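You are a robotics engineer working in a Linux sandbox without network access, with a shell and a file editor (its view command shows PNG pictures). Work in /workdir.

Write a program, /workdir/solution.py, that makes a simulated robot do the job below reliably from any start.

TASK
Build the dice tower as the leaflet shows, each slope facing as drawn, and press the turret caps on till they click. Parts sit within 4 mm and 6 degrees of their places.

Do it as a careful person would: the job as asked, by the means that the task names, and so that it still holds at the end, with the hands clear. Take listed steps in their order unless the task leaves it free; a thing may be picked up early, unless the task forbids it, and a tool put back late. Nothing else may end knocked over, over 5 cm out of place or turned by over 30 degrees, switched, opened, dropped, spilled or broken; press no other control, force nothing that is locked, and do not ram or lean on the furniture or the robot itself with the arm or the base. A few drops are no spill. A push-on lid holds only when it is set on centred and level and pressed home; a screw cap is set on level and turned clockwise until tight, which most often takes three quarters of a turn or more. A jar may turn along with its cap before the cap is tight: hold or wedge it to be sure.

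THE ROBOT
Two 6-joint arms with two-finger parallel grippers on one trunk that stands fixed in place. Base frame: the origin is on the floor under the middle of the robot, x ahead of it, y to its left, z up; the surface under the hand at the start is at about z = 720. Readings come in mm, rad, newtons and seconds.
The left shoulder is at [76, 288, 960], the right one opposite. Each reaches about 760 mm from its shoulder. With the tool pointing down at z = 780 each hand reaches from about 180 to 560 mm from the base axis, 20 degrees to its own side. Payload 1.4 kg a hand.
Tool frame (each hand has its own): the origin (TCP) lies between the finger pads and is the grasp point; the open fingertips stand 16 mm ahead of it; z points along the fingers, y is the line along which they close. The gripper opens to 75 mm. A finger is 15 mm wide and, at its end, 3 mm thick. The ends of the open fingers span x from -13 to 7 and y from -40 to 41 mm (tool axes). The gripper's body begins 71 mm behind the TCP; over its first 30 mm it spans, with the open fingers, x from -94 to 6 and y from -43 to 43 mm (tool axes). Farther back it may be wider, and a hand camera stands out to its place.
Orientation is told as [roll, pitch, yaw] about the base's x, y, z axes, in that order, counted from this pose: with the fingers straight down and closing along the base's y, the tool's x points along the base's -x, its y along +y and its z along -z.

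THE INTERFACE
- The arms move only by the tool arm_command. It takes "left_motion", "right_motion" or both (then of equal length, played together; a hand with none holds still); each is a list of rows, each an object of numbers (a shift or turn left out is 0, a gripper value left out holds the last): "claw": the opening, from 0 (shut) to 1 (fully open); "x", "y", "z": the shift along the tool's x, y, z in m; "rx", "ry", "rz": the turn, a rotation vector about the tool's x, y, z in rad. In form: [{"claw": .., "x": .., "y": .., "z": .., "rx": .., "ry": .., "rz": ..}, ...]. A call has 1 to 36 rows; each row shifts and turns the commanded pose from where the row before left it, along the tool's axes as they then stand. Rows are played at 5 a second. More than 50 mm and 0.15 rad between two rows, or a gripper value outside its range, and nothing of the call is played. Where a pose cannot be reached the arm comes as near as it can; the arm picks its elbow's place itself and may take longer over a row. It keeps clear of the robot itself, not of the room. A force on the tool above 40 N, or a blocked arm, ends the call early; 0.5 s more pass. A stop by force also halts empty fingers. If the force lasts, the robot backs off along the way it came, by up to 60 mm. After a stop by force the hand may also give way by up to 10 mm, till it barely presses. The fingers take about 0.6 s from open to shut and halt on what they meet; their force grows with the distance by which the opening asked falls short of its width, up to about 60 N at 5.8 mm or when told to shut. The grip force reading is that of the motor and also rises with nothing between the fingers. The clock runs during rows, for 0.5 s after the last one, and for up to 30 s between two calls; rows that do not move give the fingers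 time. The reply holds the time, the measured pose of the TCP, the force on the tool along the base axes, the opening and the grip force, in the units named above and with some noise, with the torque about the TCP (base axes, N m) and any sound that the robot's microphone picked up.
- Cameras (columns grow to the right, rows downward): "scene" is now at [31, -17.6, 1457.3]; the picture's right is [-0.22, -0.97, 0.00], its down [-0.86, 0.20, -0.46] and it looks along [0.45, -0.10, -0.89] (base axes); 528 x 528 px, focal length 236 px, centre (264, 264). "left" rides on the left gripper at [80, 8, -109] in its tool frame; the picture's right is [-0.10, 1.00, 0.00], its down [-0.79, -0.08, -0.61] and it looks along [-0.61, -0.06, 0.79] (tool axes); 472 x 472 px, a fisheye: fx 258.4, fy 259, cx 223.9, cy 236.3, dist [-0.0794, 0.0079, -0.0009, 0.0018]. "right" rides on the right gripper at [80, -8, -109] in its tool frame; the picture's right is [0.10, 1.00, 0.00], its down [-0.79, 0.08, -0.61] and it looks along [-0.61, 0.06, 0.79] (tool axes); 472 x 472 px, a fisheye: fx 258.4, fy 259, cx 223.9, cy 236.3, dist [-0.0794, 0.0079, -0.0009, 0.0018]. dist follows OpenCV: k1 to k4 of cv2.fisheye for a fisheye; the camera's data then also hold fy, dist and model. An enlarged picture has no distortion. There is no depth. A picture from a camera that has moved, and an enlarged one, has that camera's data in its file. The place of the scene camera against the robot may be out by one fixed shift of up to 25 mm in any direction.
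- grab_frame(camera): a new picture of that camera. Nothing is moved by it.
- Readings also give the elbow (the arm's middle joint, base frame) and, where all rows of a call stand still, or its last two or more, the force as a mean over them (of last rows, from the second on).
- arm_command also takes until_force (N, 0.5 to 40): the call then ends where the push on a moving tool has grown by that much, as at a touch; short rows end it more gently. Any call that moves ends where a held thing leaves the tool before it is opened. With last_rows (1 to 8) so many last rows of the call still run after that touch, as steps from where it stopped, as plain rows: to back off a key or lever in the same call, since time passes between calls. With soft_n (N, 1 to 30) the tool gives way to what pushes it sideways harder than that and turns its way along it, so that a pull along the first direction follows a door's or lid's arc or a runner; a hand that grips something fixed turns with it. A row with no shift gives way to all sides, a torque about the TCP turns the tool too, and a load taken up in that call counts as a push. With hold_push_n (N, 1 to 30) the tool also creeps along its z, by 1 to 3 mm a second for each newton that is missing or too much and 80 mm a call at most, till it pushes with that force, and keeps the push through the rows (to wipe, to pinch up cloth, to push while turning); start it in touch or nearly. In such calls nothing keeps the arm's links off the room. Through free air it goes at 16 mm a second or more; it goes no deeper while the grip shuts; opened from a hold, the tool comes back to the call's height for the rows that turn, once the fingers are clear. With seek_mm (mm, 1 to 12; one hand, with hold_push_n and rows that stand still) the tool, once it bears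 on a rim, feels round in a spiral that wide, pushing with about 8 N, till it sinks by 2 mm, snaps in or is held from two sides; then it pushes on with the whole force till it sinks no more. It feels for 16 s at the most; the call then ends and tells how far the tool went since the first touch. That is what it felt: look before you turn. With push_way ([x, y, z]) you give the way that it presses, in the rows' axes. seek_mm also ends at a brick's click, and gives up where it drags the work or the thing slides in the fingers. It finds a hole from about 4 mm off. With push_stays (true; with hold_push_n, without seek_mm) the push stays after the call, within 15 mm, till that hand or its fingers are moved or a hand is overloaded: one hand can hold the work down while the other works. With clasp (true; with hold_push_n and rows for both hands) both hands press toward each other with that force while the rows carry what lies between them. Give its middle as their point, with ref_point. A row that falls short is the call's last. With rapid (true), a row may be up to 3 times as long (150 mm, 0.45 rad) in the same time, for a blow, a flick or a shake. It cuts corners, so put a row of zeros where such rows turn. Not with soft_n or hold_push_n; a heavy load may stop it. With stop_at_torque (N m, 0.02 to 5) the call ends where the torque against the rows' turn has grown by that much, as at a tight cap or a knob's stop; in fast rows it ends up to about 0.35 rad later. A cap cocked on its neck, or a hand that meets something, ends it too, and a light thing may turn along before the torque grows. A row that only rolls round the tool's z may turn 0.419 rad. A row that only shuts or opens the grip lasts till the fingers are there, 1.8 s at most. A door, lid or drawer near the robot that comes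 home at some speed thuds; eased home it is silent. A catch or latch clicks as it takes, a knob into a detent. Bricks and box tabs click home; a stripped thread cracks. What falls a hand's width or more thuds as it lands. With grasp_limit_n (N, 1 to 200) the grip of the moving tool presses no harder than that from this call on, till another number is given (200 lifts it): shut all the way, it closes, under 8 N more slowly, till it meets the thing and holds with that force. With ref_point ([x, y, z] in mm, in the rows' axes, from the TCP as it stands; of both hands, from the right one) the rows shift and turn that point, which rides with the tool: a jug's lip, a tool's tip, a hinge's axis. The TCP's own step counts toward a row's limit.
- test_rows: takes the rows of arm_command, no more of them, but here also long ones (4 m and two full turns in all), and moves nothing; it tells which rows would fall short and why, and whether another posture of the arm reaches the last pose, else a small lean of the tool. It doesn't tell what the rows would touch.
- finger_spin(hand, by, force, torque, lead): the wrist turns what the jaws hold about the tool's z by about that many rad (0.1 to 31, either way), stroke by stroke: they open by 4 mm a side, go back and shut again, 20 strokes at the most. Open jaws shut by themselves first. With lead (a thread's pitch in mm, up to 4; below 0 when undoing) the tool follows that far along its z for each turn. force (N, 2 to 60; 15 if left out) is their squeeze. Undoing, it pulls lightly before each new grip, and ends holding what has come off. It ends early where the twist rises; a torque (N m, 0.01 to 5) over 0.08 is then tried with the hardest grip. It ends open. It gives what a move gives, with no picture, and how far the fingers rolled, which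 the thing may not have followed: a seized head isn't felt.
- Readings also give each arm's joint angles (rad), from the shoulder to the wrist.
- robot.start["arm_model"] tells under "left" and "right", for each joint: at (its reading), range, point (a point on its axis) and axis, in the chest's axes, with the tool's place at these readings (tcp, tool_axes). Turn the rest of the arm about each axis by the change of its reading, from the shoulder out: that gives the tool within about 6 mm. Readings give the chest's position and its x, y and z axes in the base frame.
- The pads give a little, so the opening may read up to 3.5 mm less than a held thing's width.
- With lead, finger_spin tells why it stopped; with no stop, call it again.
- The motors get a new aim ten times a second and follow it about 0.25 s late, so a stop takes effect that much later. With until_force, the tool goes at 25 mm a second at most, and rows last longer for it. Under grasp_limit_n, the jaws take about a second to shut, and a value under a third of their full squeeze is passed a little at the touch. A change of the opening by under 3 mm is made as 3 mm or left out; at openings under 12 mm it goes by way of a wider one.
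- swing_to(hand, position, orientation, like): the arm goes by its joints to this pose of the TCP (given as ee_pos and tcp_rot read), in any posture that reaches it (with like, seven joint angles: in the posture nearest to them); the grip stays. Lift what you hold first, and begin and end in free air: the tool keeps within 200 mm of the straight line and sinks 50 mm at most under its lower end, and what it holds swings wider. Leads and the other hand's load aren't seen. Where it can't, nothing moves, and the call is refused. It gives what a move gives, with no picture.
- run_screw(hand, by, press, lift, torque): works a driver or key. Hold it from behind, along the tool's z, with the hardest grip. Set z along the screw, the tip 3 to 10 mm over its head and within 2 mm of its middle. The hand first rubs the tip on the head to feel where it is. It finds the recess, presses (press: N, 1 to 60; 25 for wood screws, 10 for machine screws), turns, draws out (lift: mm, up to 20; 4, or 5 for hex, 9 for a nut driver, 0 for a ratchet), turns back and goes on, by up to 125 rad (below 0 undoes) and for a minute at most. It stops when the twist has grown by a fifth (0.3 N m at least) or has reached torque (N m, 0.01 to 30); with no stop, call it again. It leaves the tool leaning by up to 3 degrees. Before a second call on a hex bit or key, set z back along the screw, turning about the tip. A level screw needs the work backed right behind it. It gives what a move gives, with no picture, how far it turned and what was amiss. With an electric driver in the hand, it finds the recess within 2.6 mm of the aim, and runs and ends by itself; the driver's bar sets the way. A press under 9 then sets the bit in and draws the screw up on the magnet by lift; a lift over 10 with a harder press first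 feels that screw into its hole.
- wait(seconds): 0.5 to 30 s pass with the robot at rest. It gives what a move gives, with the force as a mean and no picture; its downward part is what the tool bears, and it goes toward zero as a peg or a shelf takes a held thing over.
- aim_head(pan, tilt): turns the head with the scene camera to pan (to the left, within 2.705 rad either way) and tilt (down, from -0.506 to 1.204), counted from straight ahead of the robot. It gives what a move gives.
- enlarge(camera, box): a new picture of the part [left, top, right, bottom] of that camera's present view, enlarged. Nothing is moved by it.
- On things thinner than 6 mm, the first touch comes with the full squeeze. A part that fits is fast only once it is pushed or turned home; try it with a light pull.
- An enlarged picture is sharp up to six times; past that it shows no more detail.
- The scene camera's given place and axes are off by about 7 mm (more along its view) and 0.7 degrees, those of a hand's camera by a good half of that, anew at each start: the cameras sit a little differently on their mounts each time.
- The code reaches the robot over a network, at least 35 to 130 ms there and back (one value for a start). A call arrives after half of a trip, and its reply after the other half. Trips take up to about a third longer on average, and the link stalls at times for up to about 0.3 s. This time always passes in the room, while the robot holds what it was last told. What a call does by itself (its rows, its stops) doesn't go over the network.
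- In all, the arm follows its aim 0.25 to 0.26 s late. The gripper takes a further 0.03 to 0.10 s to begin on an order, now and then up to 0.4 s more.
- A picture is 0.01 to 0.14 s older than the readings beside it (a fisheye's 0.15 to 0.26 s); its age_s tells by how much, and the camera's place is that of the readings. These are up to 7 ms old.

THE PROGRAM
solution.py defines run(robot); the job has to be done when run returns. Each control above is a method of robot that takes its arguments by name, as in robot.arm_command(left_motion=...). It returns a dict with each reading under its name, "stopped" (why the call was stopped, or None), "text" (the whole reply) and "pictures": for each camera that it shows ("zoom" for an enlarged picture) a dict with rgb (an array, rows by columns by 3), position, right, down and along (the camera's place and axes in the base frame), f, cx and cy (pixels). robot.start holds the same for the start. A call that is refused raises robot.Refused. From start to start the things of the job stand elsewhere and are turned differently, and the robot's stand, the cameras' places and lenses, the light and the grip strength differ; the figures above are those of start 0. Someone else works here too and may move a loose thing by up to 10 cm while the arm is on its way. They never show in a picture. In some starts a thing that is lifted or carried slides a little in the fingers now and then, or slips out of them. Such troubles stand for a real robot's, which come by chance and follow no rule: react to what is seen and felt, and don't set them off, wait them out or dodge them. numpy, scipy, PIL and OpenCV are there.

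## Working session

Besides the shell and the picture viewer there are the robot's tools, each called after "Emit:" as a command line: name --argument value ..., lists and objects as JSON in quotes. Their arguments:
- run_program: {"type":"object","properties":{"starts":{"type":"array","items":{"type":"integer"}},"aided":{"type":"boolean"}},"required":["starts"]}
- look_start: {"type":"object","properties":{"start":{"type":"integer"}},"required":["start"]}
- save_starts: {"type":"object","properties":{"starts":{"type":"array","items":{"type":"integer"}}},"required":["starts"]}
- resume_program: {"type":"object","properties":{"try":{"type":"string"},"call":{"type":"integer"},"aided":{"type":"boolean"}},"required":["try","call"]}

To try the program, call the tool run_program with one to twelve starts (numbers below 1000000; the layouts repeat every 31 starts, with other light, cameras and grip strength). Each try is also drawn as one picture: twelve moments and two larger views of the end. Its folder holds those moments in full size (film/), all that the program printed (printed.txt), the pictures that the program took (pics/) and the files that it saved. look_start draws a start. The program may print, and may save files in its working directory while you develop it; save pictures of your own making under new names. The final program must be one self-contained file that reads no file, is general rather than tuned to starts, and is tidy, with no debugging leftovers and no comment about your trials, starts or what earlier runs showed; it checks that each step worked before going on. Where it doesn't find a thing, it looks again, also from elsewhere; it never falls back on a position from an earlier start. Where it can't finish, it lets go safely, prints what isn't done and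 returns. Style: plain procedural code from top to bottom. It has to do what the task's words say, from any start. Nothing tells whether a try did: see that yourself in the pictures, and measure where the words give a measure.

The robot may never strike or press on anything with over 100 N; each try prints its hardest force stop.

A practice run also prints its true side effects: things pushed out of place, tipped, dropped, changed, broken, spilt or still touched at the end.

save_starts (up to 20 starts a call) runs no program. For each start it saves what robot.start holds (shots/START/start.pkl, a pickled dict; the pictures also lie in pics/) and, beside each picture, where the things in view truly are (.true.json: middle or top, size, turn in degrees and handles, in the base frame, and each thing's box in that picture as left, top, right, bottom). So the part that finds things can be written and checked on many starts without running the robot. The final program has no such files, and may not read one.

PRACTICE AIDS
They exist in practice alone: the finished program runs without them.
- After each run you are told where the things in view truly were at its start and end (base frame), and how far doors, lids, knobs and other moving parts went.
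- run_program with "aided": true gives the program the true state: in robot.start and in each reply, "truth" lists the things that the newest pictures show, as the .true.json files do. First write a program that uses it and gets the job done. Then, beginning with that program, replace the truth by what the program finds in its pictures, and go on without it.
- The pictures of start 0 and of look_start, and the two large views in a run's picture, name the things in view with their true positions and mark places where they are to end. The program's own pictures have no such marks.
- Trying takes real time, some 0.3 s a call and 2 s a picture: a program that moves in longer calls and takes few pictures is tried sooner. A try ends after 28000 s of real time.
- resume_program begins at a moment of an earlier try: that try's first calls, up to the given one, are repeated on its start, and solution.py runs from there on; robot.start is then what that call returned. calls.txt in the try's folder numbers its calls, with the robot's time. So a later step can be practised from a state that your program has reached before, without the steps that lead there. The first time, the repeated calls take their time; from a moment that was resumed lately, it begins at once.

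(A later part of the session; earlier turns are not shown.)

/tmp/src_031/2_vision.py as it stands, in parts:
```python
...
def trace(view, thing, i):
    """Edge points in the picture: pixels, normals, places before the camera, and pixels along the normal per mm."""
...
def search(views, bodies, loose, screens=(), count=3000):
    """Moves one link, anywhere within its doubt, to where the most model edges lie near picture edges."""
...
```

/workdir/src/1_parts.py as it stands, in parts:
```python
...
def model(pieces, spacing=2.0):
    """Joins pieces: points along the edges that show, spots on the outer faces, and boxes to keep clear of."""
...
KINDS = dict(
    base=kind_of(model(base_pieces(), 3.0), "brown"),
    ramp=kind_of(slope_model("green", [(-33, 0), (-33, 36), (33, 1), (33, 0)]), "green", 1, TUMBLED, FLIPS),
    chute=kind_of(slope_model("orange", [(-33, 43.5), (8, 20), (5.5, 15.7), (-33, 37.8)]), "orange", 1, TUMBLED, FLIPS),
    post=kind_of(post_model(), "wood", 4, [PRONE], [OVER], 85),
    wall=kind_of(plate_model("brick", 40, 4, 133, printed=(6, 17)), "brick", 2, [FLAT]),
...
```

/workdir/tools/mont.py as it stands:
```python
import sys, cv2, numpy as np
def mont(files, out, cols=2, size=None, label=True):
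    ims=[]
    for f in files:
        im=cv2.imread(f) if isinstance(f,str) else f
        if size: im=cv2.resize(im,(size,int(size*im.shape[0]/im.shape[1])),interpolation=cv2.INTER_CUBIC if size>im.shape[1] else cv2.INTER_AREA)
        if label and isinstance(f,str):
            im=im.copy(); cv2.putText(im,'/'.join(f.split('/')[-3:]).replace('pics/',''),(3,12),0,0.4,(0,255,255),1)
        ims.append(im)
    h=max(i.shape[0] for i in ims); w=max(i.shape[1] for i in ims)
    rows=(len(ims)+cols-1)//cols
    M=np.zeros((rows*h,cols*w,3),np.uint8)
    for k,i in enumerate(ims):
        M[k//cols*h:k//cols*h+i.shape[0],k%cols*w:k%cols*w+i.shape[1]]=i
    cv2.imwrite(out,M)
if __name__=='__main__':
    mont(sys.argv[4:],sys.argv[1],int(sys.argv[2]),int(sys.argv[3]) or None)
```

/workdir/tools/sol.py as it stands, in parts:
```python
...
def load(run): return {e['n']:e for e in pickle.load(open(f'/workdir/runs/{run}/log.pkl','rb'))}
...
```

Emit:
run_program --starts '[20,21,22,23,24,25,26,27,28,29,30,76]'

```text
start 20: the program ran to its end; ended at 1951 s after 1066 calls; force stops 0; side effects: none; picture: runs/031_start20/film.png
truly, at the start (base frame, mm): dice tower base middle [517.0, -134.0, 792.0], turned -101.0 degrees; dice ramp middle [368.0, -107.0, 742.0], turned 19.0 degrees; dice chute middle [412.0, 389.0, 742.0], turned 131.0 degrees; dice chute middle [262.0, 134.0, 747.0], turned -120.0 degrees; corner post middle [340.0, -341.0, 813.0], turned -110.0 degrees; corner post middle [321.0, -393.0, 813.0], turned -110.0 degrees; corner post middle [302.0, -444.0, 813.0], turned -110.0 degrees; corner post middle [283.0, -496.0, 813.0], turned -110.0 degrees; wall panel middle [509.0, -404.0, 794.0], turned -20.0 degrees; wall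 panel middle [471.0, -507.0, 794.0], turned -20.0 degrees; gate panel middle [451.0, -558.0, 794.0], turned -20.0 degrees; window panel middle [490.0, -455.0, 794.0], turned -20.0 degrees; tower crown middle [485.0, 126.0, 741.0], turned -13.0 degrees; end fence middle [387.0, -401.0, 745.0], turned -110.0 degrees; turret cap middle [273.0, 392.0, 731.0], turned 124.0 degrees; turret cap middle [443.0, 228.0, 743.0], turned -92.0 degrees
truly, at the end (base frame, mm): dice tower base middle [422.0, -87.0, 792.0], turned -13.0 degrees; dice ramp middle [361.0, -73.0, 765.0], turned -13.0 degrees; dice chute middle [362.0, -72.0, 853.0], turned -13.0 degrees; dice chute middle [361.0, -72.0, 809.0], turned 166.0 degrees; corner post middle [416.0, -39.0, 813.0], turned -13.0 degrees; corner post middle [328.0, -18.0, 813.0], turned -13.0 degrees; corner post middle [395.0, -127.0, 813.0], turned -103.0 degrees; corner post middle [307.0, -106.0, 813.0], turned 78.0 degrees; wall panel middle [372.0, -29.0, 809.0], turned -13.0 degrees; wall panel middle [318.0, -62.0, 809.0], turned 77.0 degrees; gate panel middle [405.0, -83.0, 809.0], turned 77.0 degrees; window panel middle [352.0, -116.0, 809.0], turned -13.0 degrees; tower crown middle [362.0, -72.0, 891.0], turned -13.0 degrees; end fence middle [531.0, -112.0, 745.0], turned -103.0 degrees; turret cap middle [307.0, -106.0, 904.0], turned 63.0 degrees; turret cap middle [416.0, -39.0, 904.0], turned -137.0 degrees
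Trying again: the left arm did not get there (stopped in row 5 (left hand): the held thing left the tool; the commanded pose is now the measured one).
The tower is built.
calls 1066 sim 1951.2 real 2797 cpu 232

start 21: the program ran to its end; ended at 1853 s after 988 calls; force stops 0; side effects: none; picture: runs/031_start21/film.png
truly, at the start (base frame, mm): dice tower base middle [612.0, -100.0, 792.0], turned 19.0 degrees; dice ramp middle [413.0, -46.0, 742.0], turned 96.0 degrees; dice chute middle [508.0, 448.0, 742.0], turned 44.0 degrees; dice chute middle [449.0, 306.0, 750.0], turned -152.0 degrees; corner post middle [400.0, -294.0, 813.0], turned -87.0 degrees; corner post middle [403.0, -349.0, 813.0], turned -87.0 degrees; corner post middle [406.0, -404.0, 813.0], turned -87.0 degrees; corner post middle [409.0, -459.0, 813.0], turned -87.0 degrees; wall panel middle [580.0, -284.0, 794.0], turned 3.0 degrees; wall panel middle [586.0, -394.0, 794.0], turned 3.0 degrees; gate panel middle [589.0, -449.0, 794.0], turned 3.0 degrees; window panel middle [583.0, -339.0, 794.0], turned 3.0 degrees; tower crown middle [565.0, 154.0, 741.0], turned -55.0 degrees; end fence middle [467.0, -331.0, 745.0], turned -87.0 degrees; turret cap middle [405.0, 447.0, 731.0], turned 13.0 degrees; turret cap middle [522.0, 280.0, 743.0], turned -91.0 degrees
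truly, at the end (base frame, mm): dice tower base middle [479.0, -115.0, 792.0], turned -20.0 degrees; dice ramp middle [421.0, -94.0, 765.0], turned -20.0 degrees; dice chute middle [421.0, -95.0, 853.0], turned -21.0 degrees; dice chute middle [421.0, -94.0, 809.0], turned 160.0 degrees; corner post middle [479.0, -67.0, 813.0], turned -20.0 degrees; corner post middle [394.0, -36.0, 813.0], turned -20.0 degrees; corner post middle [448.0, -152.0, 813.0], turned -109.0 degrees; corner post middle [363.0, -121.0, 813.0], turned -20.0 degrees; wall panel middle [436.0, -52.0, 809.0], turned -20.0 degrees; wall panel middle [379.0, -78.0, 809.0], turned 70.0 degrees; gate panel middle [463.0, -109.0, 809.0], turned 70.0 degrees; window panel middle [405.0, -136.0, 809.0], turned -20.0 degrees; tower crown middle [421.0, -94.0, 891.0], turned -110.0 degrees; end fence middle [585.0, -152.0, 745.0], turned -110.0 degrees; turret cap middle [394.0, -36.0, 904.0], turned 161.0 degrees; turret cap middle [479.0, -67.0, 904.0], turned -46.0 degrees
Trying again: the left arm did not get there (stopped in row 7 (left hand): the held thing left the tool; the commanded pose is now the measured one).
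The tower is built.
calls 988 sim 1853.0 real 2634 cpu 211

start 22: the program ran to its end; ended at 1766 s after 1007 calls; force stops 0; side effects: none; picture: runs/031_start22/film.png
truly, at the start (base frame, mm): dice tower base middle [560.0, 5.0, 792.0], turned 34.0 degrees; dice ramp middle [399.0, 198.0, 748.0], turned 12.0 degrees; dice chute middle [428.0, 435.0, 750.0], turned 178.0 degrees; dice chute middle [584.0, 319.0, 750.0], turned -65.0 degrees; corner post middle [338.0, -192.0, 813.0], turned -87.0 degrees; corner post middle [341.0, -247.0, 813.0], turned -87.0 degrees; corner post middle [343.0, -302.0, 813.0], turned -87.0 degrees; corner post middle [346.0, -357.0, 813.0], turned -87.0 degrees; wall panel middle [518.0, -184.0, 794.0], turned 3.0 degrees; wall panel middle [523.0, -294.0, 794.0], turned 3.0 degrees; gate panel middle [526.0, -349.0, 794.0], turned 3.0 degrees; window panel middle [521.0, -239.0, 794.0], turned 3.0 degrees; tower crown middle [476.0, 560.0, 733.0], turned 94.0 degrees; end fence middle [405.0, -229.0, 745.0], turned -87.0 degrees; turret cap middle [319.0, 113.0, 731.0], turned -173.0 degrees; turret cap middle [458.0, 290.0, 739.0], turned -176.0 degrees
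truly, at the end (base frame, mm): dice tower base middle [420.0, -46.0, 792.0], turned -7.0 degrees; dice ramp middle [358.0, -38.0, 765.0], turned -7.0 degrees; dice chute middle [359.0, -39.0, 853.0], turned -7.0 degrees; dice chute middle [359.0, -38.0, 809.0], turned 174.0 degrees; corner post middle [409.0, 0.0, 813.0], turned -7.0 degrees; corner post middle [320.0, 12.0, 813.0], turned -7.0 degrees; corner post middle [398.0, -89.0, 813.0], turned -97.0 degrees; corner post middle [309.0, -78.0, 813.0], turned 83.0 degrees; wall panel middle [365.0, 6.0, 809.0], turned -7.0 degrees; wall panel middle [315.0, -33.0, 809.0], turned 83.0 degrees; gate panel middle [403.0, -44.0, 809.0], turned 83.0 degrees; window panel middle [353.0, -83.0, 809.0], turned -7.0 degrees; tower crown middle [360.0, -39.0, 891.0], turned -7.0 degrees; end fence middle [532.0, -60.0, 745.0], turned -97.0 degrees; turret cap middle [309.0, -78.0, 904.0], turned -28.0 degrees; turret cap middle [398.0, -89.0, 904.0], turned -129.0 degrees
Trying again: the cap is not where it was.
The tower is built.
calls 1007 sim 1765.5 real 2691 cpu 203

start 23: the program ran to its end; ended at 2445 s after 1284 calls; force stops 0; side effects: none; picture: runs/031_start23/film.png
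truly, at the start (base frame, mm): dice tower base middle [546.0, -73.0, 792.0], turned -171.0 degrees; dice ramp middle [323.0, 356.0, 750.0], turned 134.0 degrees; dice chute middle [329.0, 36.0, 742.0], turned 163.0 degrees; dice chute middle [335.0, -122.0, 742.0], turned -155.0 degrees; corner post middle [340.0, -311.0, 813.0], turned -87.0 degrees; corner post middle [343.0, -366.0, 813.0], turned -87.0 degrees; corner post middle [346.0, -421.0, 813.0], turned -87.0 degrees; corner post middle [349.0, -476.0, 813.0], turned -87.0 degrees; wall panel middle [519.0, -301.0, 794.0], turned 3.0 degrees; wall panel middle [526.0, -411.0, 794.0], turned 3.0 degrees; gate panel middle [529.0, -466.0, 794.0], turned 3.0 degrees; window panel middle [523.0, -356.0, 794.0], turned 3.0 degrees; tower crown middle [504.0, 130.0, 741.0], turned -116.0 degrees; end fence middle [407.0, -347.0, 745.0], turned -87.0 degrees; turret cap middle [753.0, 403.0, 731.0], turned 89.0 degrees; turret cap middle [444.0, 277.0, 743.0], turned -87.0 degrees
truly, at the end (base frame, mm): dice tower base middle [436.0, -133.0, 792.0], turned -14.0 degrees; dice ramp middle [376.0, -118.0, 765.0], turned -16.0 degrees; dice chute middle [376.0, -119.0, 809.0], turned 166.0 degrees; dice chute middle [375.0, -119.0, 853.0], turned -14.0 degrees; corner post middle [430.0, -85.0, 813.0], turned -15.0 degrees; corner post middle [343.0, -63.0, 813.0], turned -14.0 degrees; corner post middle [408.0, -173.0, 813.0], turned -104.0 degrees; corner post middle [320.0, -151.0, 813.0], turned 76.0 degrees; wall panel middle [387.0, -75.0, 809.0], turned -15.0 degrees; wall panel middle [332.0, -108.0, 809.0], turned 76.0 degrees; gate panel middle [419.0, -130.0, 809.0], turned 75.0 degrees;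 window panel middle [364.0, -162.0, 809.0], turned -14.0 degrees; tower crown middle [376.0, -118.0, 891.0], turned -105.0 degrees; end fence middle [544.0, -162.0, 745.0], turned 76.0 degrees; turret cap middle [320.0, -151.0, 904.0], turned 57.0 degrees; turret cap middle [408.0, -173.0, 904.0], turned 139.0 degrees
Trying again: the right arm did not get there (stopped in row 7 (right hand): the held thing left the tool; the commanded pose is now the measured one).
Trying again: the left arm did not get there (stopped in row 8 (left hand): the held thing left the tool; the commanded pose is now the measured one).
Trying again: the left arm did not get there (stopped in row 9 (left hand): the held thing left the tool; the commanded pose is now the measured one).
Trying again: the right arm did not get there (stopped in row 5 (right hand): the held thing left the tool; the commanded pose is now the measured one).
The tower is built.
calls 1284 sim 2444.6 real 3251 cpu 301

start 24: the program ran to its end; ended at 2016 s after 1098 calls; force stops 0; side effects: none; picture: runs/031_start24/film.png
truly, at the start (base frame, mm): dice tower base middle [554.0, -61.0, 792.0], turned 14.0 degrees; dice ramp middle [334.0, -96.0, 742.0], turned 79.0 degrees; dice chute middle [473.0, 89.0, 742.0], turned -178.0 degrees; dice chute middle [374.0, 93.0, 742.0], turned 112.0 degrees; corner post middle [375.0, -218.0, 813.0], turned -104.0 degrees; corner post middle [362.0, -271.0, 813.0], turned -104.0 degrees; corner post middle [349.0, -325.0, 813.0], turned -104.0 degrees; corner post middle [336.0, -378.0, 813.0], turned -104.0 degrees; wall panel middle [550.0, -261.0, 794.0], turned -14.0 degrees; wall panel middle [524.0, -368.0, 794.0], turned -14.0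 degrees; gate panel middle [511.0, -421.0, 794.0], turned -14.0 degrees; window panel middle [537.0, -314.0, 794.0], turned -14.0 degrees; tower crown middle [497.0, 228.0, 741.0], turned -92.0 degrees; end fence middle [429.0, -272.0, 745.0], turned -104.0 degrees; turret cap middle [466.0, 465.0, 731.0], turned 141.0 degrees; turret cap middle [433.0, 338.0, 739.0], turned 62.0 degrees
truly, at the end (base frame, mm): dice tower base middle [438.0, -104.0, 792.0], turned -12.0 degrees; dice ramp middle [377.0, -90.0, 765.0], turned -14.0 degrees; dice chute middle [377.0, -92.0, 853.0], turned -12.0 degrees; dice chute middle [377.0, -90.0, 809.0], turned 166.0 degrees; corner post middle [431.0, -57.0, 813.0], turned -13.0 degrees; corner post middle [343.0, -37.0, 813.0], turned -12.0 degrees; corner post middle [412.0, -145.0, 813.0], turned 167.0 degrees; corner post middle [323.0, -126.0, 813.0], turned -12.0 degrees; wall panel middle [387.0, -47.0, 809.0], turned -13.0 degrees; wall panel middle [333.0, -81.0, 809.0], turned 77.0 degrees; gate panel middle [421.0, -101.0, 809.0], turned 78.0 degrees; window panel middle [368.0, -135.0, 809.0], turned -13.0 degrees; tower crown middle [378.0, -91.0, 891.0], turned -103.0 degrees; end fence middle [548.0, -128.0, 745.0], turned -102.0 degrees; turret cap middle [412.0, -145.0, 904.0], turned 175.0 degrees; turret cap middle [431.0, -56.0, 904.0], turned -31.0 degrees
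The tower is built.
calls 1098 sim 2016.1 real 2824 cpu 208

start 25: the program ran to its end; ended at 2218 s after 1214 calls; force stops 0; side effects: none; picture: runs/031_start25/film.png
truly, at the start (base frame, mm): dice tower base middle [609.0, -147.0, 792.0], turned 24.0 degrees; dice ramp middle [387.0, -94.0, 742.0], turned -4.0 degrees; dice chute middle [576.0, 360.0, 746.0], turned 45.0 degrees; dice chute middle [681.0, 324.0, 746.0], turned 96.0 degrees; corner post middle [401.0, -336.0, 813.0], turned -90.0 degrees; corner post middle [401.0, -391.0, 813.0], turned -90.0 degrees; corner post middle [401.0, -446.0, 813.0], turned -90.0 degrees; corner post middle [401.0, -501.0, 813.0], turned -90.0 degrees; wall panel middle [581.0, -336.0, 794.0], turned 0.0 degrees; wall panel middle [581.0, -446.0, 794.0], turned 0.0 degrees; gate panel middle [581.0, -501.0, 794.0], turned 0.0 degrees; window panel middle [581.0, -391.0, 794.0], turned 0.0 degrees; tower crown middle [403.0, 129.0, 741.0], turned -78.0 degrees; end fence middle [466.0, -376.0, 745.0], turned -90.0 degrees; turret cap middle [430.0, -14.0, 731.0], turned -180.0 degrees; turret cap middle [493.0, 255.0, 739.0], turned 60.0 degrees
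truly, at the end (base frame, mm): dice tower base middle [473.0, -168.0, 792.0], turned -20.0 degrees; dice ramp middle [415.0, -146.0, 765.0], turned -22.0 degrees; dice chute middle [416.0, -146.0, 853.0], turned -20.0 degrees; dice chute middle [415.0, -146.0, 809.0], turned 159.0 degrees; corner post middle [389.0, -89.0, 813.0], turned -20.0 degrees; corner post middle [442.0, -205.0, 813.0], turned -110.0 degrees; corner post middle [357.0, -173.0, 813.0], turned -20.0 degrees; wall panel middle [431.0, -105.0, 809.0], turned -20.0 degrees; wall panel middle [373.0, -131.0, 809.0], turned 70.0 degrees; gate panel middle [458.0, -163.0, 809.0], turned 70.0 degrees; window panel middle [400.0, -189.0, 809.0], turned -21.0 degrees; tower crown middle [415.0, -147.0, 891.0], turned -110.0 degrees; end fence middle [579.0, -207.0, 745.0], turned -110.0 degrees; turret cap middle [358.0, -173.0, 904.0], turned -38.0 degrees; turret cap middle [473.0, -120.0, 904.0], turned 30.0 degrees; turret cap middle [442.0, -205.0, 904.0], turned 108.0 degrees
The tower is built.
calls 1214 sim 2217.4 real 3154 cpu 218

start 26: the program ran to its end; ended at 1869 s after 1029 calls; force stops 0; side effects: none; picture: runs/031_start26/film.png
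truly, at the start (base frame, mm): dice tower base middle [500.0, -8.0, 792.0], turned -144.0 degrees; dice ramp middle [300.0, 110.0, 742.0], turned 31.0 degrees; dice chute middle [294.0, 490.0, 747.0], turned -33.0 degrees; dice chute middle [674.0, 408.0, 742.0], turned -94.0 degrees; corner post middle [305.0, -190.0, 813.0], turned -90.0 degrees; corner post middle [305.0, -245.0, 813.0], turned -90.0 degrees; corner post middle [305.0, -300.0, 813.0], turned -90.0 degrees; corner post middle [305.0, -355.0, 813.0], turned -90.0 degrees; wall panel middle [485.0, -190.0, 794.0], turned 0.0 degrees; wall panel middle [485.0, -300.0, 794.0], turned 0.0 degrees; gate panel middle [485.0, -355.0, 794.0], turned 0.0 degrees; window panel middle [485.0, -245.0, 794.0], turned 0.0 degrees; tower crown middle [415.0, 243.0, 741.0], turned -179.0 degrees; end fence middle [370.0, -230.0, 745.0], turned -90.0 degrees; turret cap middle [348.0, 344.0, 739.0], turned 65.0 degrees; turret cap middle [425.0, 387.0, 743.0], turned -90.0 degrees
truly, at the end (base frame, mm): dice tower base middle [391.0, -55.0, 792.0], turned -5.0 degrees; dice ramp middle [330.0, -50.0, 765.0], turned -5.0 degrees; dice chute middle [329.0, -50.0, 809.0], turned 175.0 degrees; dice chute middle [329.0, -51.0, 853.0], turned -6.0 degrees; corner post middle [378.0, -9.0, 813.0], turned -5.0 degrees; corner post middle [288.0, -2.0, 813.0], turned -5.0 degrees; corner post middle [371.0, -99.0, 813.0], turned -95.0 degrees; corner post middle [281.0, -91.0, 813.0], turned 86.0 degrees; wall panel middle [333.0, -5.0, 809.0], turned -4.0 degrees; wall panel middle [285.0, -46.0, 809.0], turned 85.0 degrees; gate panel middle [374.0, -54.0, 809.0], turned 86.0 degrees; window panel middle [326.0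, -95.0, 809.0], turned -5.0 degrees; tower crown middle [330.0, -50.0, 891.0], turned 86.0 degrees; end fence middle [503.0, -64.0, 745.0], turned -95.0 degrees; turret cap middle [378.0, -9.0, 904.0], turned 176.0 degrees; turret cap middle [281.0, -91.0, 904.0], turned -180.0 degrees
The tower is built.
calls 1029 sim 1868.5 real 2734 cpu 205

start 27: the program ran to its end; ended at 815 s after 372 calls; force stops 0; side effects: none; picture: runs/031_start27/film.png
truly, at the start (base frame, mm): dice tower base middle [531.0, 21.0, 792.0], turned -89.0 degrees; dice ramp middle [342.0, 489.0, 742.0], turned 99.0 degrees; dice chute middle [339.0, 181.0, 750.0], turned 156.0 degrees; dice chute middle [554.0, 228.0, 747.0], turned 83.0 degrees; corner post middle [311.0, -239.0, 813.0], turned -100.0 degrees; corner post middle [301.0, -293.0, 813.0], turned -100.0 degrees; corner post middle [292.0, -347.0, 813.0], turned -100.0 degrees; corner post middle [283.0, -402.0, 813.0], turned -100.0 degrees; wall panel middle [488.0, -269.0, 794.0], turned -10.0 degrees; wall panel middle [470.0, -377.0, 794.0], turned -10.0 degrees; gate panel middle [461.0, -431.0, 794.0], turned -10.0 degrees; window panel middle [479.0, -323.0, 794.0], turned -10.0 degrees; tower crown middle [580.0, 353.0, 738.0], turned 173.0 degrees; end fence middle [368.0, -289.0, 745.0], turned -100.0 degrees; turret cap middle [398.0, 21.0, 731.0], turned -85.0 degrees; turret cap middle [364.0, 330.0, 739.0], turned 68.0 degrees
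truly, at the end (base frame, mm): dice tower base middle [422.0, -39.0, 792.0], turned -50.0 degrees; dice ramp middle [342.0, 489.0, 742.0], turned 99.0 degrees; dice chute middle [303.0, 131.0, 749.0], turned -154.0 degrees; dice chute middle [554.0, 230.0, 747.0], turned 82.0 degrees; corner post middle [311.0, -239.0, 813.0], turned -100.0 degrees; corner post middle [301.0, -293.0, 813.0], turned -100.0 degrees; corner post middle [292.0, -347.0, 813.0], turned -100.0 degrees; corner post middle [283.0, -402.0, 813.0], turned -100.0 degrees; wall panel middle [488.0, -269.0, 794.0], turned -10.0 degrees; wall panel middle [470.0, -377.0, 794.0], turned -10.0 degrees; gate panel middle [461.0, -431.0, 794.0], turned -10.0 degrees; window panel middle [479.0, -323.0, 794.0], turned -10.0 degrees; tower crown middle [580.0, 354.0, 738.0], turned 172.0 degrees; end fence middle [368.0, -289.0, 745.0], turned -100.0 degrees; turret cap middle [446.0, 318.0, 739.0], turned 12.0 degrees; turret cap middle [367.0, 330.0, 739.0], turned -7.0 degrees
Trying again: the left arm did not get there (stopped in row 7 (left hand): the held thing left the tool; the commanded pose is now the measured one).
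Trying again: the base is not where it was.
Trying again: the base is not where it was.
Stopped: no progress.
Not built in: ramp, chute, chute, post, post, post, post, wall, wall, window, gate, crown, cap, cap, cap, cap, fence.
calls 372 sim 815.2 real 1131 cpu 119

start 28: the program ran to its end; ended at 1642 s after 961 calls; force stops 0; side effects: none; picture: runs/031_start28/film.png
truly, at the start (base frame, mm): dice tower base middle [584.0, 1.0, 792.0], turned -87.0 degrees; dice ramp middle [336.0, 72.0, 742.0], turned -61.0 degrees; dice chute middle [438.0, 30.0, 742.0], turned -97.0 degrees; dice chute middle [377.0, 283.0, 750.0], turned 101.0 degrees; corner post middle [352.0, -233.0, 813.0], turned -90.0 degrees; corner post middle [352.0, -288.0, 813.0], turned -90.0 degrees; corner post middle [352.0, -343.0, 813.0], turned -90.0 degrees; corner post middle [352.0, -398.0, 813.0], turned -90.0 degrees; wall panel middle [532.0, -232.0, 794.0], turned 0.0 degrees; wall panel middle [532.0, -342.0, 794.0], turned 0.0 degrees; gate panel middle [532.0, -397.0, 794.0], turned 0.0 degrees; window panel middle [532.0, -287.0, 794.0], turned 0.0 degrees; tower crown middle [554.0, 238.0, 741.0], turned 7.0 degrees; end fence middle [417.0, -273.0, 745.0], turned -90.0 degrees; turret cap middle [295.0, 212.0, 731.0], turned 149.0 degrees; turret cap middle [463.0, 347.0, 739.0], turned -69.0 degrees
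truly, at the end (base frame, mm): dice tower base middle [421.0, -91.0, 792.0], turned -4.0 degrees; dice ramp middle [359.0, -86.0, 765.0], turned -5.0 degrees; dice chute middle [359.0, -88.0, 853.0], turned -4.0 degrees; dice chute middle [359.0, -87.0, 809.0], turned 175.0 degrees; corner post middle [406.0, -45.0, 813.0], turned -4.0 degrees; corner post middle [317.0, -39.0, 813.0], turned -4.0 degrees; corner post middle [401.0, -135.0, 814.0], turned 176.0 degrees; corner post middle [311.0, -129.0, 813.0], turned 87.0 degrees; wall panel middle [362.0, -42.0, 809.0], turned -3.0 degrees; wall panel middle [314.0, -84.0, 809.0], turned 86.0 degrees; gate panel middle [403.0, -90.0, 809.0], turned 87.0 degrees; window panel middle [356.0, -132.0, 809.0], turned -4.0 degrees; tower crown middle [359.0, -87.0, 891.0], turned -4.0 degrees; end fence middle [417.0, -273.0, 745.0], turned -90.0 degrees; turret cap middle [406.0, -45.0, 904.0], turned -130.0 degrees; turret cap middle [317.0, -39.0, 904.0], turned 154.0 degrees
Trying again: no way to take the cap.
Trying again: no way to take the cap.
Trying again: no way to take the cap.
Trying again: no way to take the cap.
Trying again: no way to take the cap.
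Trying again: no way to take the cap.
Trying again: no way to take the cap.
Trying again: no way to take the cap.
Stopped: no way to take the cap.
Not built in: cap, fence.
calls 961 sim 1627.4 real 2515 cpu 223

start 29: the program ran to its end; ended at 1816 s after 1007 calls; force stops 0; side effects: none; picture: runs/031_start29/film.png
truly, at the start (base frame, mm): dice tower base middle [576.0, -138.0, 792.0], turned -70.0 degrees; dice ramp middle [390.0, -2.0, 742.0], turned -5.0 degrees; dice chute middle [610.0, 213.0, 748.0], turned -34.0 degrees; dice chute middle [395.0, -200.0, 742.0], turned -121.0 degrees; corner post middle [355.0, -356.0, 813.0], turned -97.0 degrees; corner post middle [348.0, -411.0, 813.0], turned -97.0 degrees; corner post middle [341.0, -466.0, 813.0], turned -97.0 degrees; corner post middle [334.0, -520.0, 813.0], turned -97.0 degrees; wall panel middle [534.0, -379.0, 794.0], turned -7.0 degrees; wall panel middle [520.0, -488.0, 794.0], turned -7.0 degrees; gate panel middle [513.0, -543.0, 794.0], turned -7.0 degrees; window panel middle [527.0, -433.0, 794.0], turned -7.0 degrees; tower crown middle [497.0, 379.0, 738.0], turned -166.0 degrees; end fence middle [414.0, -404.0, 745.0], turned -97.0 degrees; turret cap middle [423.0, 38.0, 729.0], turned -119.0 degrees; turret cap middle [475.0, 237.0, 743.0], turned -90.0 degrees
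truly, at the end (base frame, mm): dice tower base middle [427.0, -173.0, 792.0], turned -14.0 degrees; dice ramp middle [367.0, -158.0, 765.0], turned -14.0 degrees; dice chute middle [367.0, -159.0, 853.0], turned -14.0 degrees; dice chute middle [366.0, -158.0, 809.0], turned 166.0 degrees; corner post middle [421.0, -126.0, 813.0], turned -14.0 degrees; corner post middle [334.0, -103.0, 813.0], turned -14.0 degrees; corner post middle [399.0, -213.0, 813.0], turned -104.0 degrees; corner post middle [312.0, -191.0, 813.0], turned -14.0 degrees; wall panel middle [378.0, -115.0, 809.0], turned -14.0 degrees; wall panel middle [324.0, -147.0, 809.0], turned 76.0 degrees; gate panel middle [411.0, -169.0, 809.0], turned 76.0 degrees; window panel middle [355.0, -202.0, 809.0], turned -14.0 degrees; tower crown middle [367.0, -158.0, 891.0], turned 76.0 degrees; end fence middle [536.0, -201.0, 745.0], turned 76.0 degrees; turret cap middle [421.0, -126.0, 904.0], turned 51.0 degrees; turret cap middle [334.0, -103.0, 904.0], turned -160.0 degrees
The tower is built.
calls 1007 sim 1816.3 real 2645 cpu 197

start 30: the program ran to its end; ended at 3197 s after 1417 calls; force stops 0; side effects: tower cap2 on the floor; picture: runs/031_start30/film.png
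truly, at the start (base frame, mm): dice tower base middle [543.0, -124.0, 792.0], turned -81.0 degrees; dice ramp middle [357.0, -238.0, 742.0], turned -46.0 degrees; dice chute middle [537.0, 421.0, 742.0], turned -143.0 degrees; dice chute middle [385.0, 69.0, 750.0], turned -144.0 degrees; corner post middle [302.0, -363.0, 813.0], turned -90.0 degrees; corner post middle [302.0, -418.0, 813.0], turned -90.0 degrees; corner post middle [302.0, -473.0, 813.0], turned -90.0 degrees; corner post middle [303.0, -528.0, 813.0], turned -90.0 degrees; wall panel middle [482.0, -362.0, 794.0], turned 0.0 degrees; wall panel middle [482.0, -472.0, 794.0], turned 0.0 degrees; gate panel middle [483.0, -527.0, 794.0], turned 0.0 degrees; window panel middle [482.0, -417.0, 794.0], turned 0.0 degrees; tower crown middle [286.0, -65.0, 733.0], turned -86.0 degrees; end fence middle [367.0, -402.0, 745.0], turned -90.0 degrees; turret cap middle [238.0, 99.0, 731.0], turned 73.0 degrees; turret cap middle [423.0, 196.0, 739.0], turned 29.0 degrees
truly, at the end (base frame, mm): dice tower base middle [437.0, -95.0, 792.0], turned -11.0 degrees; dice ramp middle [377.0, -83.0, 765.0], turned -11.0 degrees; dice chute middle [377.0, -84.0, 853.0], turned -13.0 degrees; dice chute middle [377.0, -83.0, 809.0], turned 168.0 degrees; corner post middle [430.0, -48.0, 813.0], turned 78.0 degrees; corner post middle [341.0, -30.0, 813.0], turned -12.0 degrees; corner post middle [412.0, -136.0, 813.0], turned -101.0 degrees; corner post middle [323.0, -118.0, 813.0], turned 78.0 degrees; wall panel middle [386.0, -39.0, 809.0], turned -12.0 degrees; wall panel middle [333.0, -73.0, 809.0], turned 79.0 degrees; gate panel middle [420.0, -92.0, 809.0], turned 78.0 degrees; window panel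 middle [368.0, -128.0, 809.0], turned -12.0 degrees; tower crown middle [377.0, -83.0, 891.0], turned 168.0 degrees; end fence middle [367.0, -402.0, 745.0], turned -90.0 degrees; turret cap middle [342.0, -30.0, 904.0], turned 28.0 degrees; turret cap middle [430.0, -48.0, 904.0], turned -126.0 degrees
Trying again: the right arm did not get there (stopped in row 9 (right hand): the held thing left the tool; the commanded pose is now the measured one).
Trying again: the right arm did not get there (stopped in row 7 (right hand): the held thing left the tool; the commanded pose is now the measured one).
Trying again: the right arm did not get there (stopped in row 17 (right hand): the held thing left the tool; the commanded pose is now the measured one).
Trying again: the cap is not where it was.
Trying again: the cap is not where it seemed to be.
Trying again: the cap is not where it seemed to be.
Trying again: the cap is not where it seemed to be.
Trying again: the cap is not where it seemed to be.
Trying again: the cap is not where it seemed to be.
Trying again: the cap is not where it seemed to be.
Trying again: the cap is not where it seemed to be.
Stopped: a cap is missing.
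Not built in: cap, fence.
calls 1417 sim 3197.3 real 4007 cpu 661

start 76: the program ran to its end; ended at 1877 s after 1043 calls; force stops 0; side effects: none; picture: runs/031_start76/film.png
truly, at the start (base frame, mm): dice tower base middle [556.0, -45.0, 792.0], turned 42.0 degrees; dice ramp middle [348.0, -78.0, 742.0], turned 44.0 degrees; dice chute middle [630.0, 309.0, 747.0], turned -104.0 degrees; dice chute middle [338.0, 158.0, 750.0], turned 3.0 degrees; corner post middle [379.0, -274.0, 813.0], turned -102.0 degrees; corner post middle [367.0, -327.0, 813.0], turned -102.0 degrees; corner post middle [355.0, -381.0, 813.0], turned -102.0 degrees; corner post middle [343.0, -435.0, 813.0], turned -102.0 degrees; wall panel middle [555.0, -313.0, 794.0], turned -12.0 degrees; wall panel middle [531.0, -420.0, 794.0], turned -12.0 degrees; gate panel middle [519.0, -474.0, 794.0], turned -12.0 degrees; window panel middle [543.0, -366.0, 794.0], turned -12.0 degrees; tower crown middle [522.0, 198.0, 741.0], turned -90.0 degrees; end fence middle [434.0, -327.0, 745.0], turned -102.0 degrees; turret cap middle [296.0, 255.0, 731.0], turned 137.0 degrees; turret cap middle [461.0, 301.0, 739.0], turned 107.0 degrees
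truly, at the end (base frame, mm): dice tower base middle [455.0, -96.0, 792.0], turned -12.0 degrees; dice ramp middle [395.0, -83.0, 765.0], turned -13.0 degrees; dice chute middle [394.0, -84.0, 809.0], turned 169.0 degrees; dice chute middle [395.0, -84.0, 853.0], turned -12.0 degrees; corner post middle [448.0, -49.0, 813.0], turned -13.0 degrees; corner post middle [360.0, -30.0, 813.0], turned -12.0 degrees; corner post middle [429.0, -137.0, 813.0], turned 169.0 degrees; corner post middle [341.0, -118.0, 813.0], turned 78.0 degrees; wall panel middle [404.0, -40.0, 809.0], turned -12.0 degrees; wall panel middle [351.0, -75.0, 809.0], turned 78.0 degrees; gate panel middle [438.0, -93.0, 809.0], turned 78.0 degrees; window panel middle [386.0, -128.0, 809.0], turned -12.0 degrees; tower crown middle [394.0, -84.0, 891.0], turned -102.0 degrees; end fence middle [565.0, -120.0, 745.0], turned -102.0 degrees; turret cap middle [341.0, -118.0, 904.0], turned 7.0 degrees; turret cap middle [360.0, -30.0, 904.0], turned -147.0 degrees
The tower is built.
calls 1043 sim 1876.9 real 2722 cpu 212
```

```bash
cd /workdir && tools/s 031_start27 40 200 190 | grep -v "= route\|= set_fingers\|= line_up" | head -70
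```

```text
 40 94.5 = sight_base True
 42 103.8 = calibrate_arms [-3 -0 -1 -45 -1 -29] [-21 2 -1 -16 -11 37]
 48 103.8 = search_table post@[318 -241 728 -10 0] post@[308 -295 728 -10 0] post@[298 -349 728 -10 0] post@[289 -403 728 -10 0] wall@[495 -273 728 -10 0] window@[485 -327 728 -10 0] wall@[4
 48 103.8 do_step 0
 48 103.8 = plan_hop left grasp[80 -57 20 10] T[485 3 746 40] place[380 -110 720 -13] T[441 -182 746 40] 1 q[-0.48 0.99 1.39 0.40 0.61 0.97][-0.98 1.32 0.73 0.55 -0.46 -0.63]
 48 103.8 take left base@[542 78 720 -90 0] 10 T[485 3 746 40] 
 53 131.7 = look_at_part True q 0.80 [1.6 -3.4 -0.5][-0.6 -0.2 -0.1] tilt 0.6
 56 135.1 = look_at_part True q 0.79 [-0.3 -0.4 -0.1][-0.0 0.0 0.1] tilt 0.6
 60 141.9 = look_at_part True q 0.71 [-0.2 -0.0 -0.0][-0.0 -0.1 -0.2] tilt 0.7
 64 148.5 !! {'stopped': 'stopped in row 7 (left hand): the held thing left the tool; the commanded pose is now the measured one', 'stopped in row 7 (left hand)': 'the held thing left the to
 65 149.3 RAISE take Trouble('the left arm did not get there (stopped in row 7 (left hand): the held thing left the tool; the commanded pose is now the measured one)') 
 65 149.3 survey 
 73 158.6 find_tower 
 73 158.6 = search_table post@[318 -241 728 -10 0] post@[308 -295 728 -10 0] post@[298 -349 728 -10 0] post@[289 -403 728 -10 0] wall@[495 -273 728 -10 0] window@[485 -327 728 -10 0] wall@[4
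 73 158.6 do_step 0
 73 158.6 = plan_hop right grasp[110 -57 20 10] T[480 -31 748 10] place[380 -110 720 -13] T[476 -190 748 10] 1 q[0.44 0.99 1.34 0.73 -0.16 2.00][0.19 1.21 0.91 1.18 -0.07 0.41]
 73 158.6 take right base@[535 82 720 -89 0] 10 T[480 -31 748 10] 
 77 176.0 = look_at_part True q 0.91 [-3.5 1.3 -0.4][0.2 0.3 0.3] tilt 0.4
 79 178.5 = look_at_part True q 0.88 [-0.1 0.2 -0.2][0.0 -0.1 0.1] tilt 0.3
 81 180.4 = look_at_part True q 0.85 [0.7 -1.1 0.2][0.1 0.1 -0.2] tilt 0.4
 88 191.4 = find_in_fingers True q 0.85 grip [94.7 56.4 73.0 0.1 157.3 0.5]
 88 191.4 RAISE take Replan() 
 88 191.4 do_step 0
 88 191.4 = plan_hop right grasp[112 -57 23 10] T[474 -33 795 9] place[446 -105 720 152] T[371 -1 750 23] 2 q[0.44 0.90 1.31 0.88 -0.15 2.00][1.01 0.87 1.67 0.57 0.40 -1.65]
 88 191.4 set_down right place[446 -105 720 152] 
 91 207.5 = find_in_fingers True q 0.85 grip [56.5 56.6 110.2 0.0 132.3 0.0]
 91 207.5 RAISE set_down Replan() 
 91 207.5 do_step 0
 91 207.5 = plan_hop None base@[440 -89 743 154 22]
 91 207.5 = plan_hop None base@[440 -89 743 154 22]
 91 207.5 put_back right 
 99 235.4 let_go right 55 
 102 240.4 RAISE do_step Replan() 
 102 240.4 do_step 0
 102 240.4 = plan_hop right grasp[110 -57 20 10] T[480 -28 756 13] place[380 -110 720 -13] T[476 -190 748 10] 1 q[0.43 0.97 1.38 0.69 -0.21 1.98][0.19 1.21 0.91 1.18 -0.07 0.41]
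 102 240.4 take right base@[534 87 736 -88 4] 10 T[480 -28 756 13] 
 106 246.3 = look_at_part True q 0.91 [-0.7 -3.8 -16.0][-3.3 0.7 -0.4] tilt 0.3
 108 248.8 = look_at_part True q 0.88 [-0.4 0.3 -0.0][0.0 0.1 0.0] tilt 0.3
 113 255.3 = look_at_part True q 0.86 [0.1 0.2 0.0][0.0 -0.0 -0.0] tilt 0.4
 117 261.7 = find_in_fingers True q 0.86 grip [87.3 56.5 74.7 0.1 154.5 0.3]
 117 261.7 RAISE take Replan() 
 117 261.7 do_step 0
 117 261.7 = plan_hop right grasp[107 -57 22 10] T[475 -30 797 11] place[561 -9 720 -92] T[500 -117 750 26] 2 q[0.43 0.90 1.31 0.88 -0.18 1.99][0.16 0.96 1.52 0.57 -0.44 1.79]
 117 261.7 set_down right place[561 -9 720 -92] 
 119 264.8 = find_in_fingers True q 0.86 grip [66.9 56.5 96.2 0.0 140.1 0.3]
 119 264.8 RAISE set_down Replan() 
 119 264.8 do_step 0
 119 264.8 = plan_hop right grasp[108 -57 24 10] T[498 -123 799 24] place[514 45 720 -72] T[496 -80 751 40] 2 q[0.16 0.85 1.50 0.71 -0.42 1.79][0.18 1.26 1.03 0.96 -0.69 1.39]
 119 264.8 set_down right place[514 45 720 -72] 
 121 268.2 = find_in_fingers True q 0.86 grip [48.0 55.9 108.1 -0.3 129.1 1.3]
 121 268.2 RAISE set_down Replan() 
 121 268.2 do_step 0
 121 268.2 = plan_hop None base@[513 32 743 -71 13]
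 121 268.2 = plan_hop None base@[513 32 743 -71 13]
 121 268.2 put_back right 
 127 282.6 let_go right 55 
 130 288.4 RAISE do_step Replan() 
 130 288.4 do_step 0
 130 288.4 = plan_hop right grasp[110 -57 20 10] T[481 -30 758 11] place[380 -110 720 -13] T[476 -190 748 10] 1 q[0.43 0.99 1.31 0.78 -0.18 1.99][0.19 1.21 0.91 1.18 -0.07 0.41]
 130 288.4 take right base@[535 84 732 -89 1] 10 T[481 -30 758 11] 
 134 295.8 = look_at_part True q 0.91 [1.0 -0.3 -11.2][-0.8 -0.8 -0.3] tilt 0.3
 136 298.4 = look_at_part True q 0.86 [-0.1 -0.9 -0.6][-0.1 0.2 -0.1] tilt 0.4
 142 306.4 = look_at_part True q 0.85 [-0.2 0.1 -0.1][0.0 -0.0 0.0] tilt 0.3
 146 312.7 = find_in_fingers True q 0.85 grip [89.7 56.3 76.6 0.1 153.9 0.5]
 146 312.7 RAISE take Replan() 
 146 312.7 do_step 0
 146 312.7 = plan_hop right grasp[111 -57 22 10] T[479 -31 799 10] place[552 14 720 -72] T[533 -112 749 26] 2 q[0.44 0.90 1.30 0.88 -0.16 2.00][0.16 1.32 0.77 1.11 -0.45 1.40]
 146 312.7 set_down right place[552 14 720 -72] 
 148 316.9 = find_in_fingers True q 0.85 grip [63.8 56.3 102.7 -0.0 136.7 0.5]
 148 316.9 RAISE set_down Replan() 
```

```bash
cd /workdir && for r in 20 21 23 27 30; do echo == $r; python3 - $r <<'E'
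import sys,re
L=open(f'runs/031_start{sys.argv[1]}/trace.txt').read().split('\n')
for i,l in enumerate(L):
    if 'RAISE' in l and 'left the tool' in l:
        j=max(k for k in range(i) if 'plan_hop' in L[k]); f=[x for x in L[j:i] if 'find_in_f' in x or 'set_fingers' in x][-2:]
        print(re.sub(' +',' ',L[j])[:150]); [print('   ',re.sub(' +',' ',x)[:100]) for x in f]; print('   ',re.sub(' +',' ',l)[:100])
E
done
```

```text
== 20
 667 1203.2 = plan_hop left grasp[0 52 20 12] T[432 141 756 10] place[359 -69 878 -13] T[309 -56 906 10] 1 q[-0.44 0.76 1.69 0.66 0.17 1.35][-0.99 0.6
     679 1228.7 = set_fingers 0.0 -> 11.2
     681 1231.3 = find_in_fingers True q 0.82 grip [2.4 52.0 28.2 -179.2 -1.0 15.2]
     683 1234.6 RAISE build_in Trouble('the left arm did not get there (stopped in row 5 (left hand): th
== 21
 741 1364.2 = plan_hop left grasp[0 1 13 22] T[541 172 748 18] place[390 -34 888 -19] T[387 -32 909 18] 1 q[-0.26 0.99 1.29 0.55 -0.04 -0.12][-0.79 0.
     756 1389.8 = set_fingers 0.0 -> 20.7
     758 1392.4 = find_in_fingers True q 0.93 grip [4.2 0.5 21.1 -146.5 -84.7 24.4]
     760 1395.9 RAISE build_in Trouble('the left arm did not get there (stopped in row 7 (left hand): th
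== 23
 183 386.4 = plan_hop right grasp[-0 0 26 58] T[330 45 754 10] place[380 -110 789 167] T[379 -109 823 10] 1 q[0.88 0.87 1.48 0.72 0.16 1.14][0.51 0.52
     185 396.9 = set_fingers 75.0 -> 75.0
     195 417.4 = set_fingers 0.0 -> 57.4
     197 420.1 RAISE take Trouble('the right arm did not get there (stopped in row 7 (right hand): the h
 761 1382.4 = plan_hop left grasp[-52 -0 22 12] T[479 98 757 30] place[381 -108 877 -13] T[331 -93 906 29] 1 q[-0.45 0.73 1.82 0.07 -0.01 -0.01][-0.90
     763 1393.1 = set_fingers 32.0 -> 32.5
     775 1410.6 = set_fingers 0.0 -> 11.2
     777 1413.3 RAISE take Trouble('the left arm did not get there (stopped in row 8 (left hand): the he
 939 1749.2 = plan_hop left grasp[-0 -1 13 22] T[438 289 749 17] place[347 -55 888 -13] T[345 -53 908 17] 1 q[-0.03 0.63 1.99 0.23 0.05 0.17][-0.90 0.
     951 1775.4 = set_fingers 0.0 -> 20.2
     953 1778.1 = find_in_fingers True q 0.92 grip [3.5 -0.4 21.6 81.8 -141.9 -13.6]
     955 1782.1 RAISE build_in Trouble('the left arm did not get there (stopped in row 9 (left hand): th
1213 2268.7 = plan_hop right grasp[0 -0 24 6] T[418 -334 760 20] place[551 -147 727 77] T[550 -150 759 20] 1 q[-0.05 0.60 1.96 0.53 0.35 1.43][0.27 1.
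    1225 2301.8 = set_fingers 0.0 -> 5.0
    1227 2304.4 = find_in_fingers True q 0.81 grip [6.9 0.3 31.0 -177.1 1.0 30.4]
    1229 2307.9 RAISE build_in Trouble('the right arm did not get there (stopped in row 5 (right hand): 
== 27
 48 103.8 = plan_hop left grasp[80 -57 20 10] T[485 3 746 40] place[380 -110 720 -13] T[441 -182 746 40] 1 q[-0.48 0.99 1.39 0.40 0.61 0.97][-0.98 1.3
     49 120.0 = set_fingers 30.0 -> 30.4
     63 146.8 = set_fingers 0.0 -> 9.8
     65 149.3 RAISE take Trouble('the left arm did not get there (stopped in row 7 (left hand): the held
== 30
 295 552.6 = plan_hop right grasp[-0 0 120 18] T[284 -423 856 10] place[332 -33 728 -13] T[332 -36 856 11] 1 q[-0.48 0.06 2.26 0.66 -0.08 -0.46][0.79 
     298 564.4 = set_fingers 38.0 -> 38.1
     307 579.8 = set_fingers 0.0 -> 17.1
     309 582.8 RAISE take Trouble('the right arm did not get there (stopped in row 9 (right hand): the h
 793 1435.2 = plan_hop right grasp[0 0 13 22] T[289 107 749 12] place[421 -57 888 -13] T[420 -58 909 12] 1 q[1.06 0.96 1.33 0.64 -0.01 -0.04][0.60 0.6
     814 1479.9 = set_fingers 0.0 -> 20.3
     816 1482.5 = find_in_fingers True q 0.70 grip [2.2 0.3 18.8 -169.1 -45.2 18.8]
     818 1485.8 RAISE build_in Trouble('the right arm did not get there (stopped in row 7 (right hand): 
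 955 1766.7 = plan_hop right grasp[2 -0 10 22] T[341 265 745 52] place[287 137 728 -137] T[291 132 745 38] 2 q[1.07 1.15 1.24 -0.14 -0.21 -0.16][0.80 
     968 1799.5 = set_fingers 0.0 -> 19.9
     970 1802.1 = find_in_fingers True q 0.76 grip [-5.2 0.4 17.7 0.1 141.6 -0.2]
     972 1807.7 RAISE set_down Trouble('the right arm did not get there (stopped in row 17 (right hand):
```

```bash
cd /workdir && for d in runs/02[123]_* runs/03[01]_*; do python3 - $d <<'E'
import sys,re,pickle,numpy as np
d=sys.argv[1]; L=open(d+'/trace.txt').read().split('\n'); out=[]; on=False
for i,l in enumerate(L):
    if re.search(r' take (left|right) ',l):
        on='base@' in l
        if on: out.append('|'+re.search(r'grasp\[(\S+)',L[max(k for k in range(i) if 'plan_hop' in L[k])]).group(1)+'/'+l.split()[-1].strip(']'))
    if on and 'find_in_fingers' in l:
        v=np.array(re.search(r'grip \[(.*?)\]',l).group(1).split(),float)
        from scipy.spatial.transform import Rotation as R
        out.append('%.0f'%np.degrees(np.arccos(-R.from_rotvec(np.radians(v[3:])).as_matrix()[2,2])))
    if on and 'left the tool' in l and 'RAISE' in l: out.append('OUT')
try: R_=pickle.load(open(d+'/readings.pkl','rb')); F=max(max(r[2]['left_gripper_force'],r[2]['right_gripper_force']) for r in R_ if r[1]!='truth')
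except Exception: F=0
print(d[5:],'F%.0f'%F,' '.join(out)[:90])
E
done; cd tools; python3 -c "
from sol import *
print(KINDS['base'].model.balance,KINDS['base'].model.volume)"
```

```text
021_start0 F61 |80/40 39 39
021_start10 F56 |80/10 9 8
021_start11 F60 |80/20 20 20
021_start12 F58 |80/40 39 39
021_start15 F56 |80/50 50 50 |80/10 10 10
021_start17 F51 |80/30 29 30 |80/10 10 10
021_start18 F57 |80/20 19 19
021_start2 F58 |80/0 1 1
021_start3 F61 |80/20 19 19 |80/0 0 0
021_start4 F55 |80/20 20 20 |80/10 10 10
021_start5 F57 |80/40 40 39
021_start8 F52 |80/0 1 0
022_start10 F56 |80/10 9 9
022_start12 F58 |80/40 40 40
022_start17 F51 |80/30 30 30 |80/10 9 9
022_start2 F58 |80/0 |80/10 9 9
022_start32 F60 |80/10 9 9
022_start37 F56 |80/40 40 40
022_start38 F53 |80/40 40 40
022_start40 F61 |80/20 20 20 |80/20 20 20
022_start44 F57 |80/20 20 20
022_start45 F60 |80/30 29 29
022_start47 F54 |80/20 20 20 |80/0 0 1
022_start50 F54 |80/20 20 20
023_start2 F58 |80/0 0 0
023_start47 F54 |80/20 20 20 |80/0 0 0
023_start50 F54 |80/20 20 19
023_start63 F59 |80/0 1 1
023_start65 F61 |80/20 20 20 |80/10 9 9
023_start66 F55 |80/20 20 20 |80/0 1 1
023_start67 F57 |80/40 39 39
023_start68 F56 |80/40 40 40
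023_start69 F53 |80/40 40 40
023_start70 F52 |80/0 0 0
023_start71 F61 |80/20 20 20 |80/20 20 19
023_start73 F60 |80/20 20 20
030_start2 F58 |80/0 0 OUT |110/30 30 OUT |80/0 1 0
030_start45 F60 |80/30 30 30
030_start62 F61 |80/40 40 40
030_start68 F56 |80/40 39 40
030_start69 F53 |80/40 39 39
030_start71 F61 |80/20 20 20 |80/20 20 20
030_start72 F56 |80/10 9 9
030_start74 F58 |80/40 39 39
030_start75 F57 |80/20 20 20
030_start77 F56 |80/30 30 30 |80/0 1 1
030_start79 F51 |80/30 30 30 |80/0 1 1
030_start80 F57 |80/10 10 10
031_start20 F53 |80/40 39 39
031_start21 F55 |80/40 40 40
031_start22 F60 |80/30 30 30
031_start23 F60 |80/20 20 20 |80/10 10 10
031_start24 F52 |80/30 30 30
031_start25 F60 |80/40 39 39
031_start26 F52 |80/20 20 20
031_start27 F53 |80/40 OUT |110/10 23 48 |110/13 26 40 51 |110/11 26 43 52 |110/12 26 42 |110/4 |110/10 26
031_start28 F57 |80/40 39 40
031_start29 F52 |80/10 10 10
031_start30 F55 |80/0 0 0
031_start76 F60 |80/30 30 29
[41.05 -0.   12.11] 522275.81204842316
```

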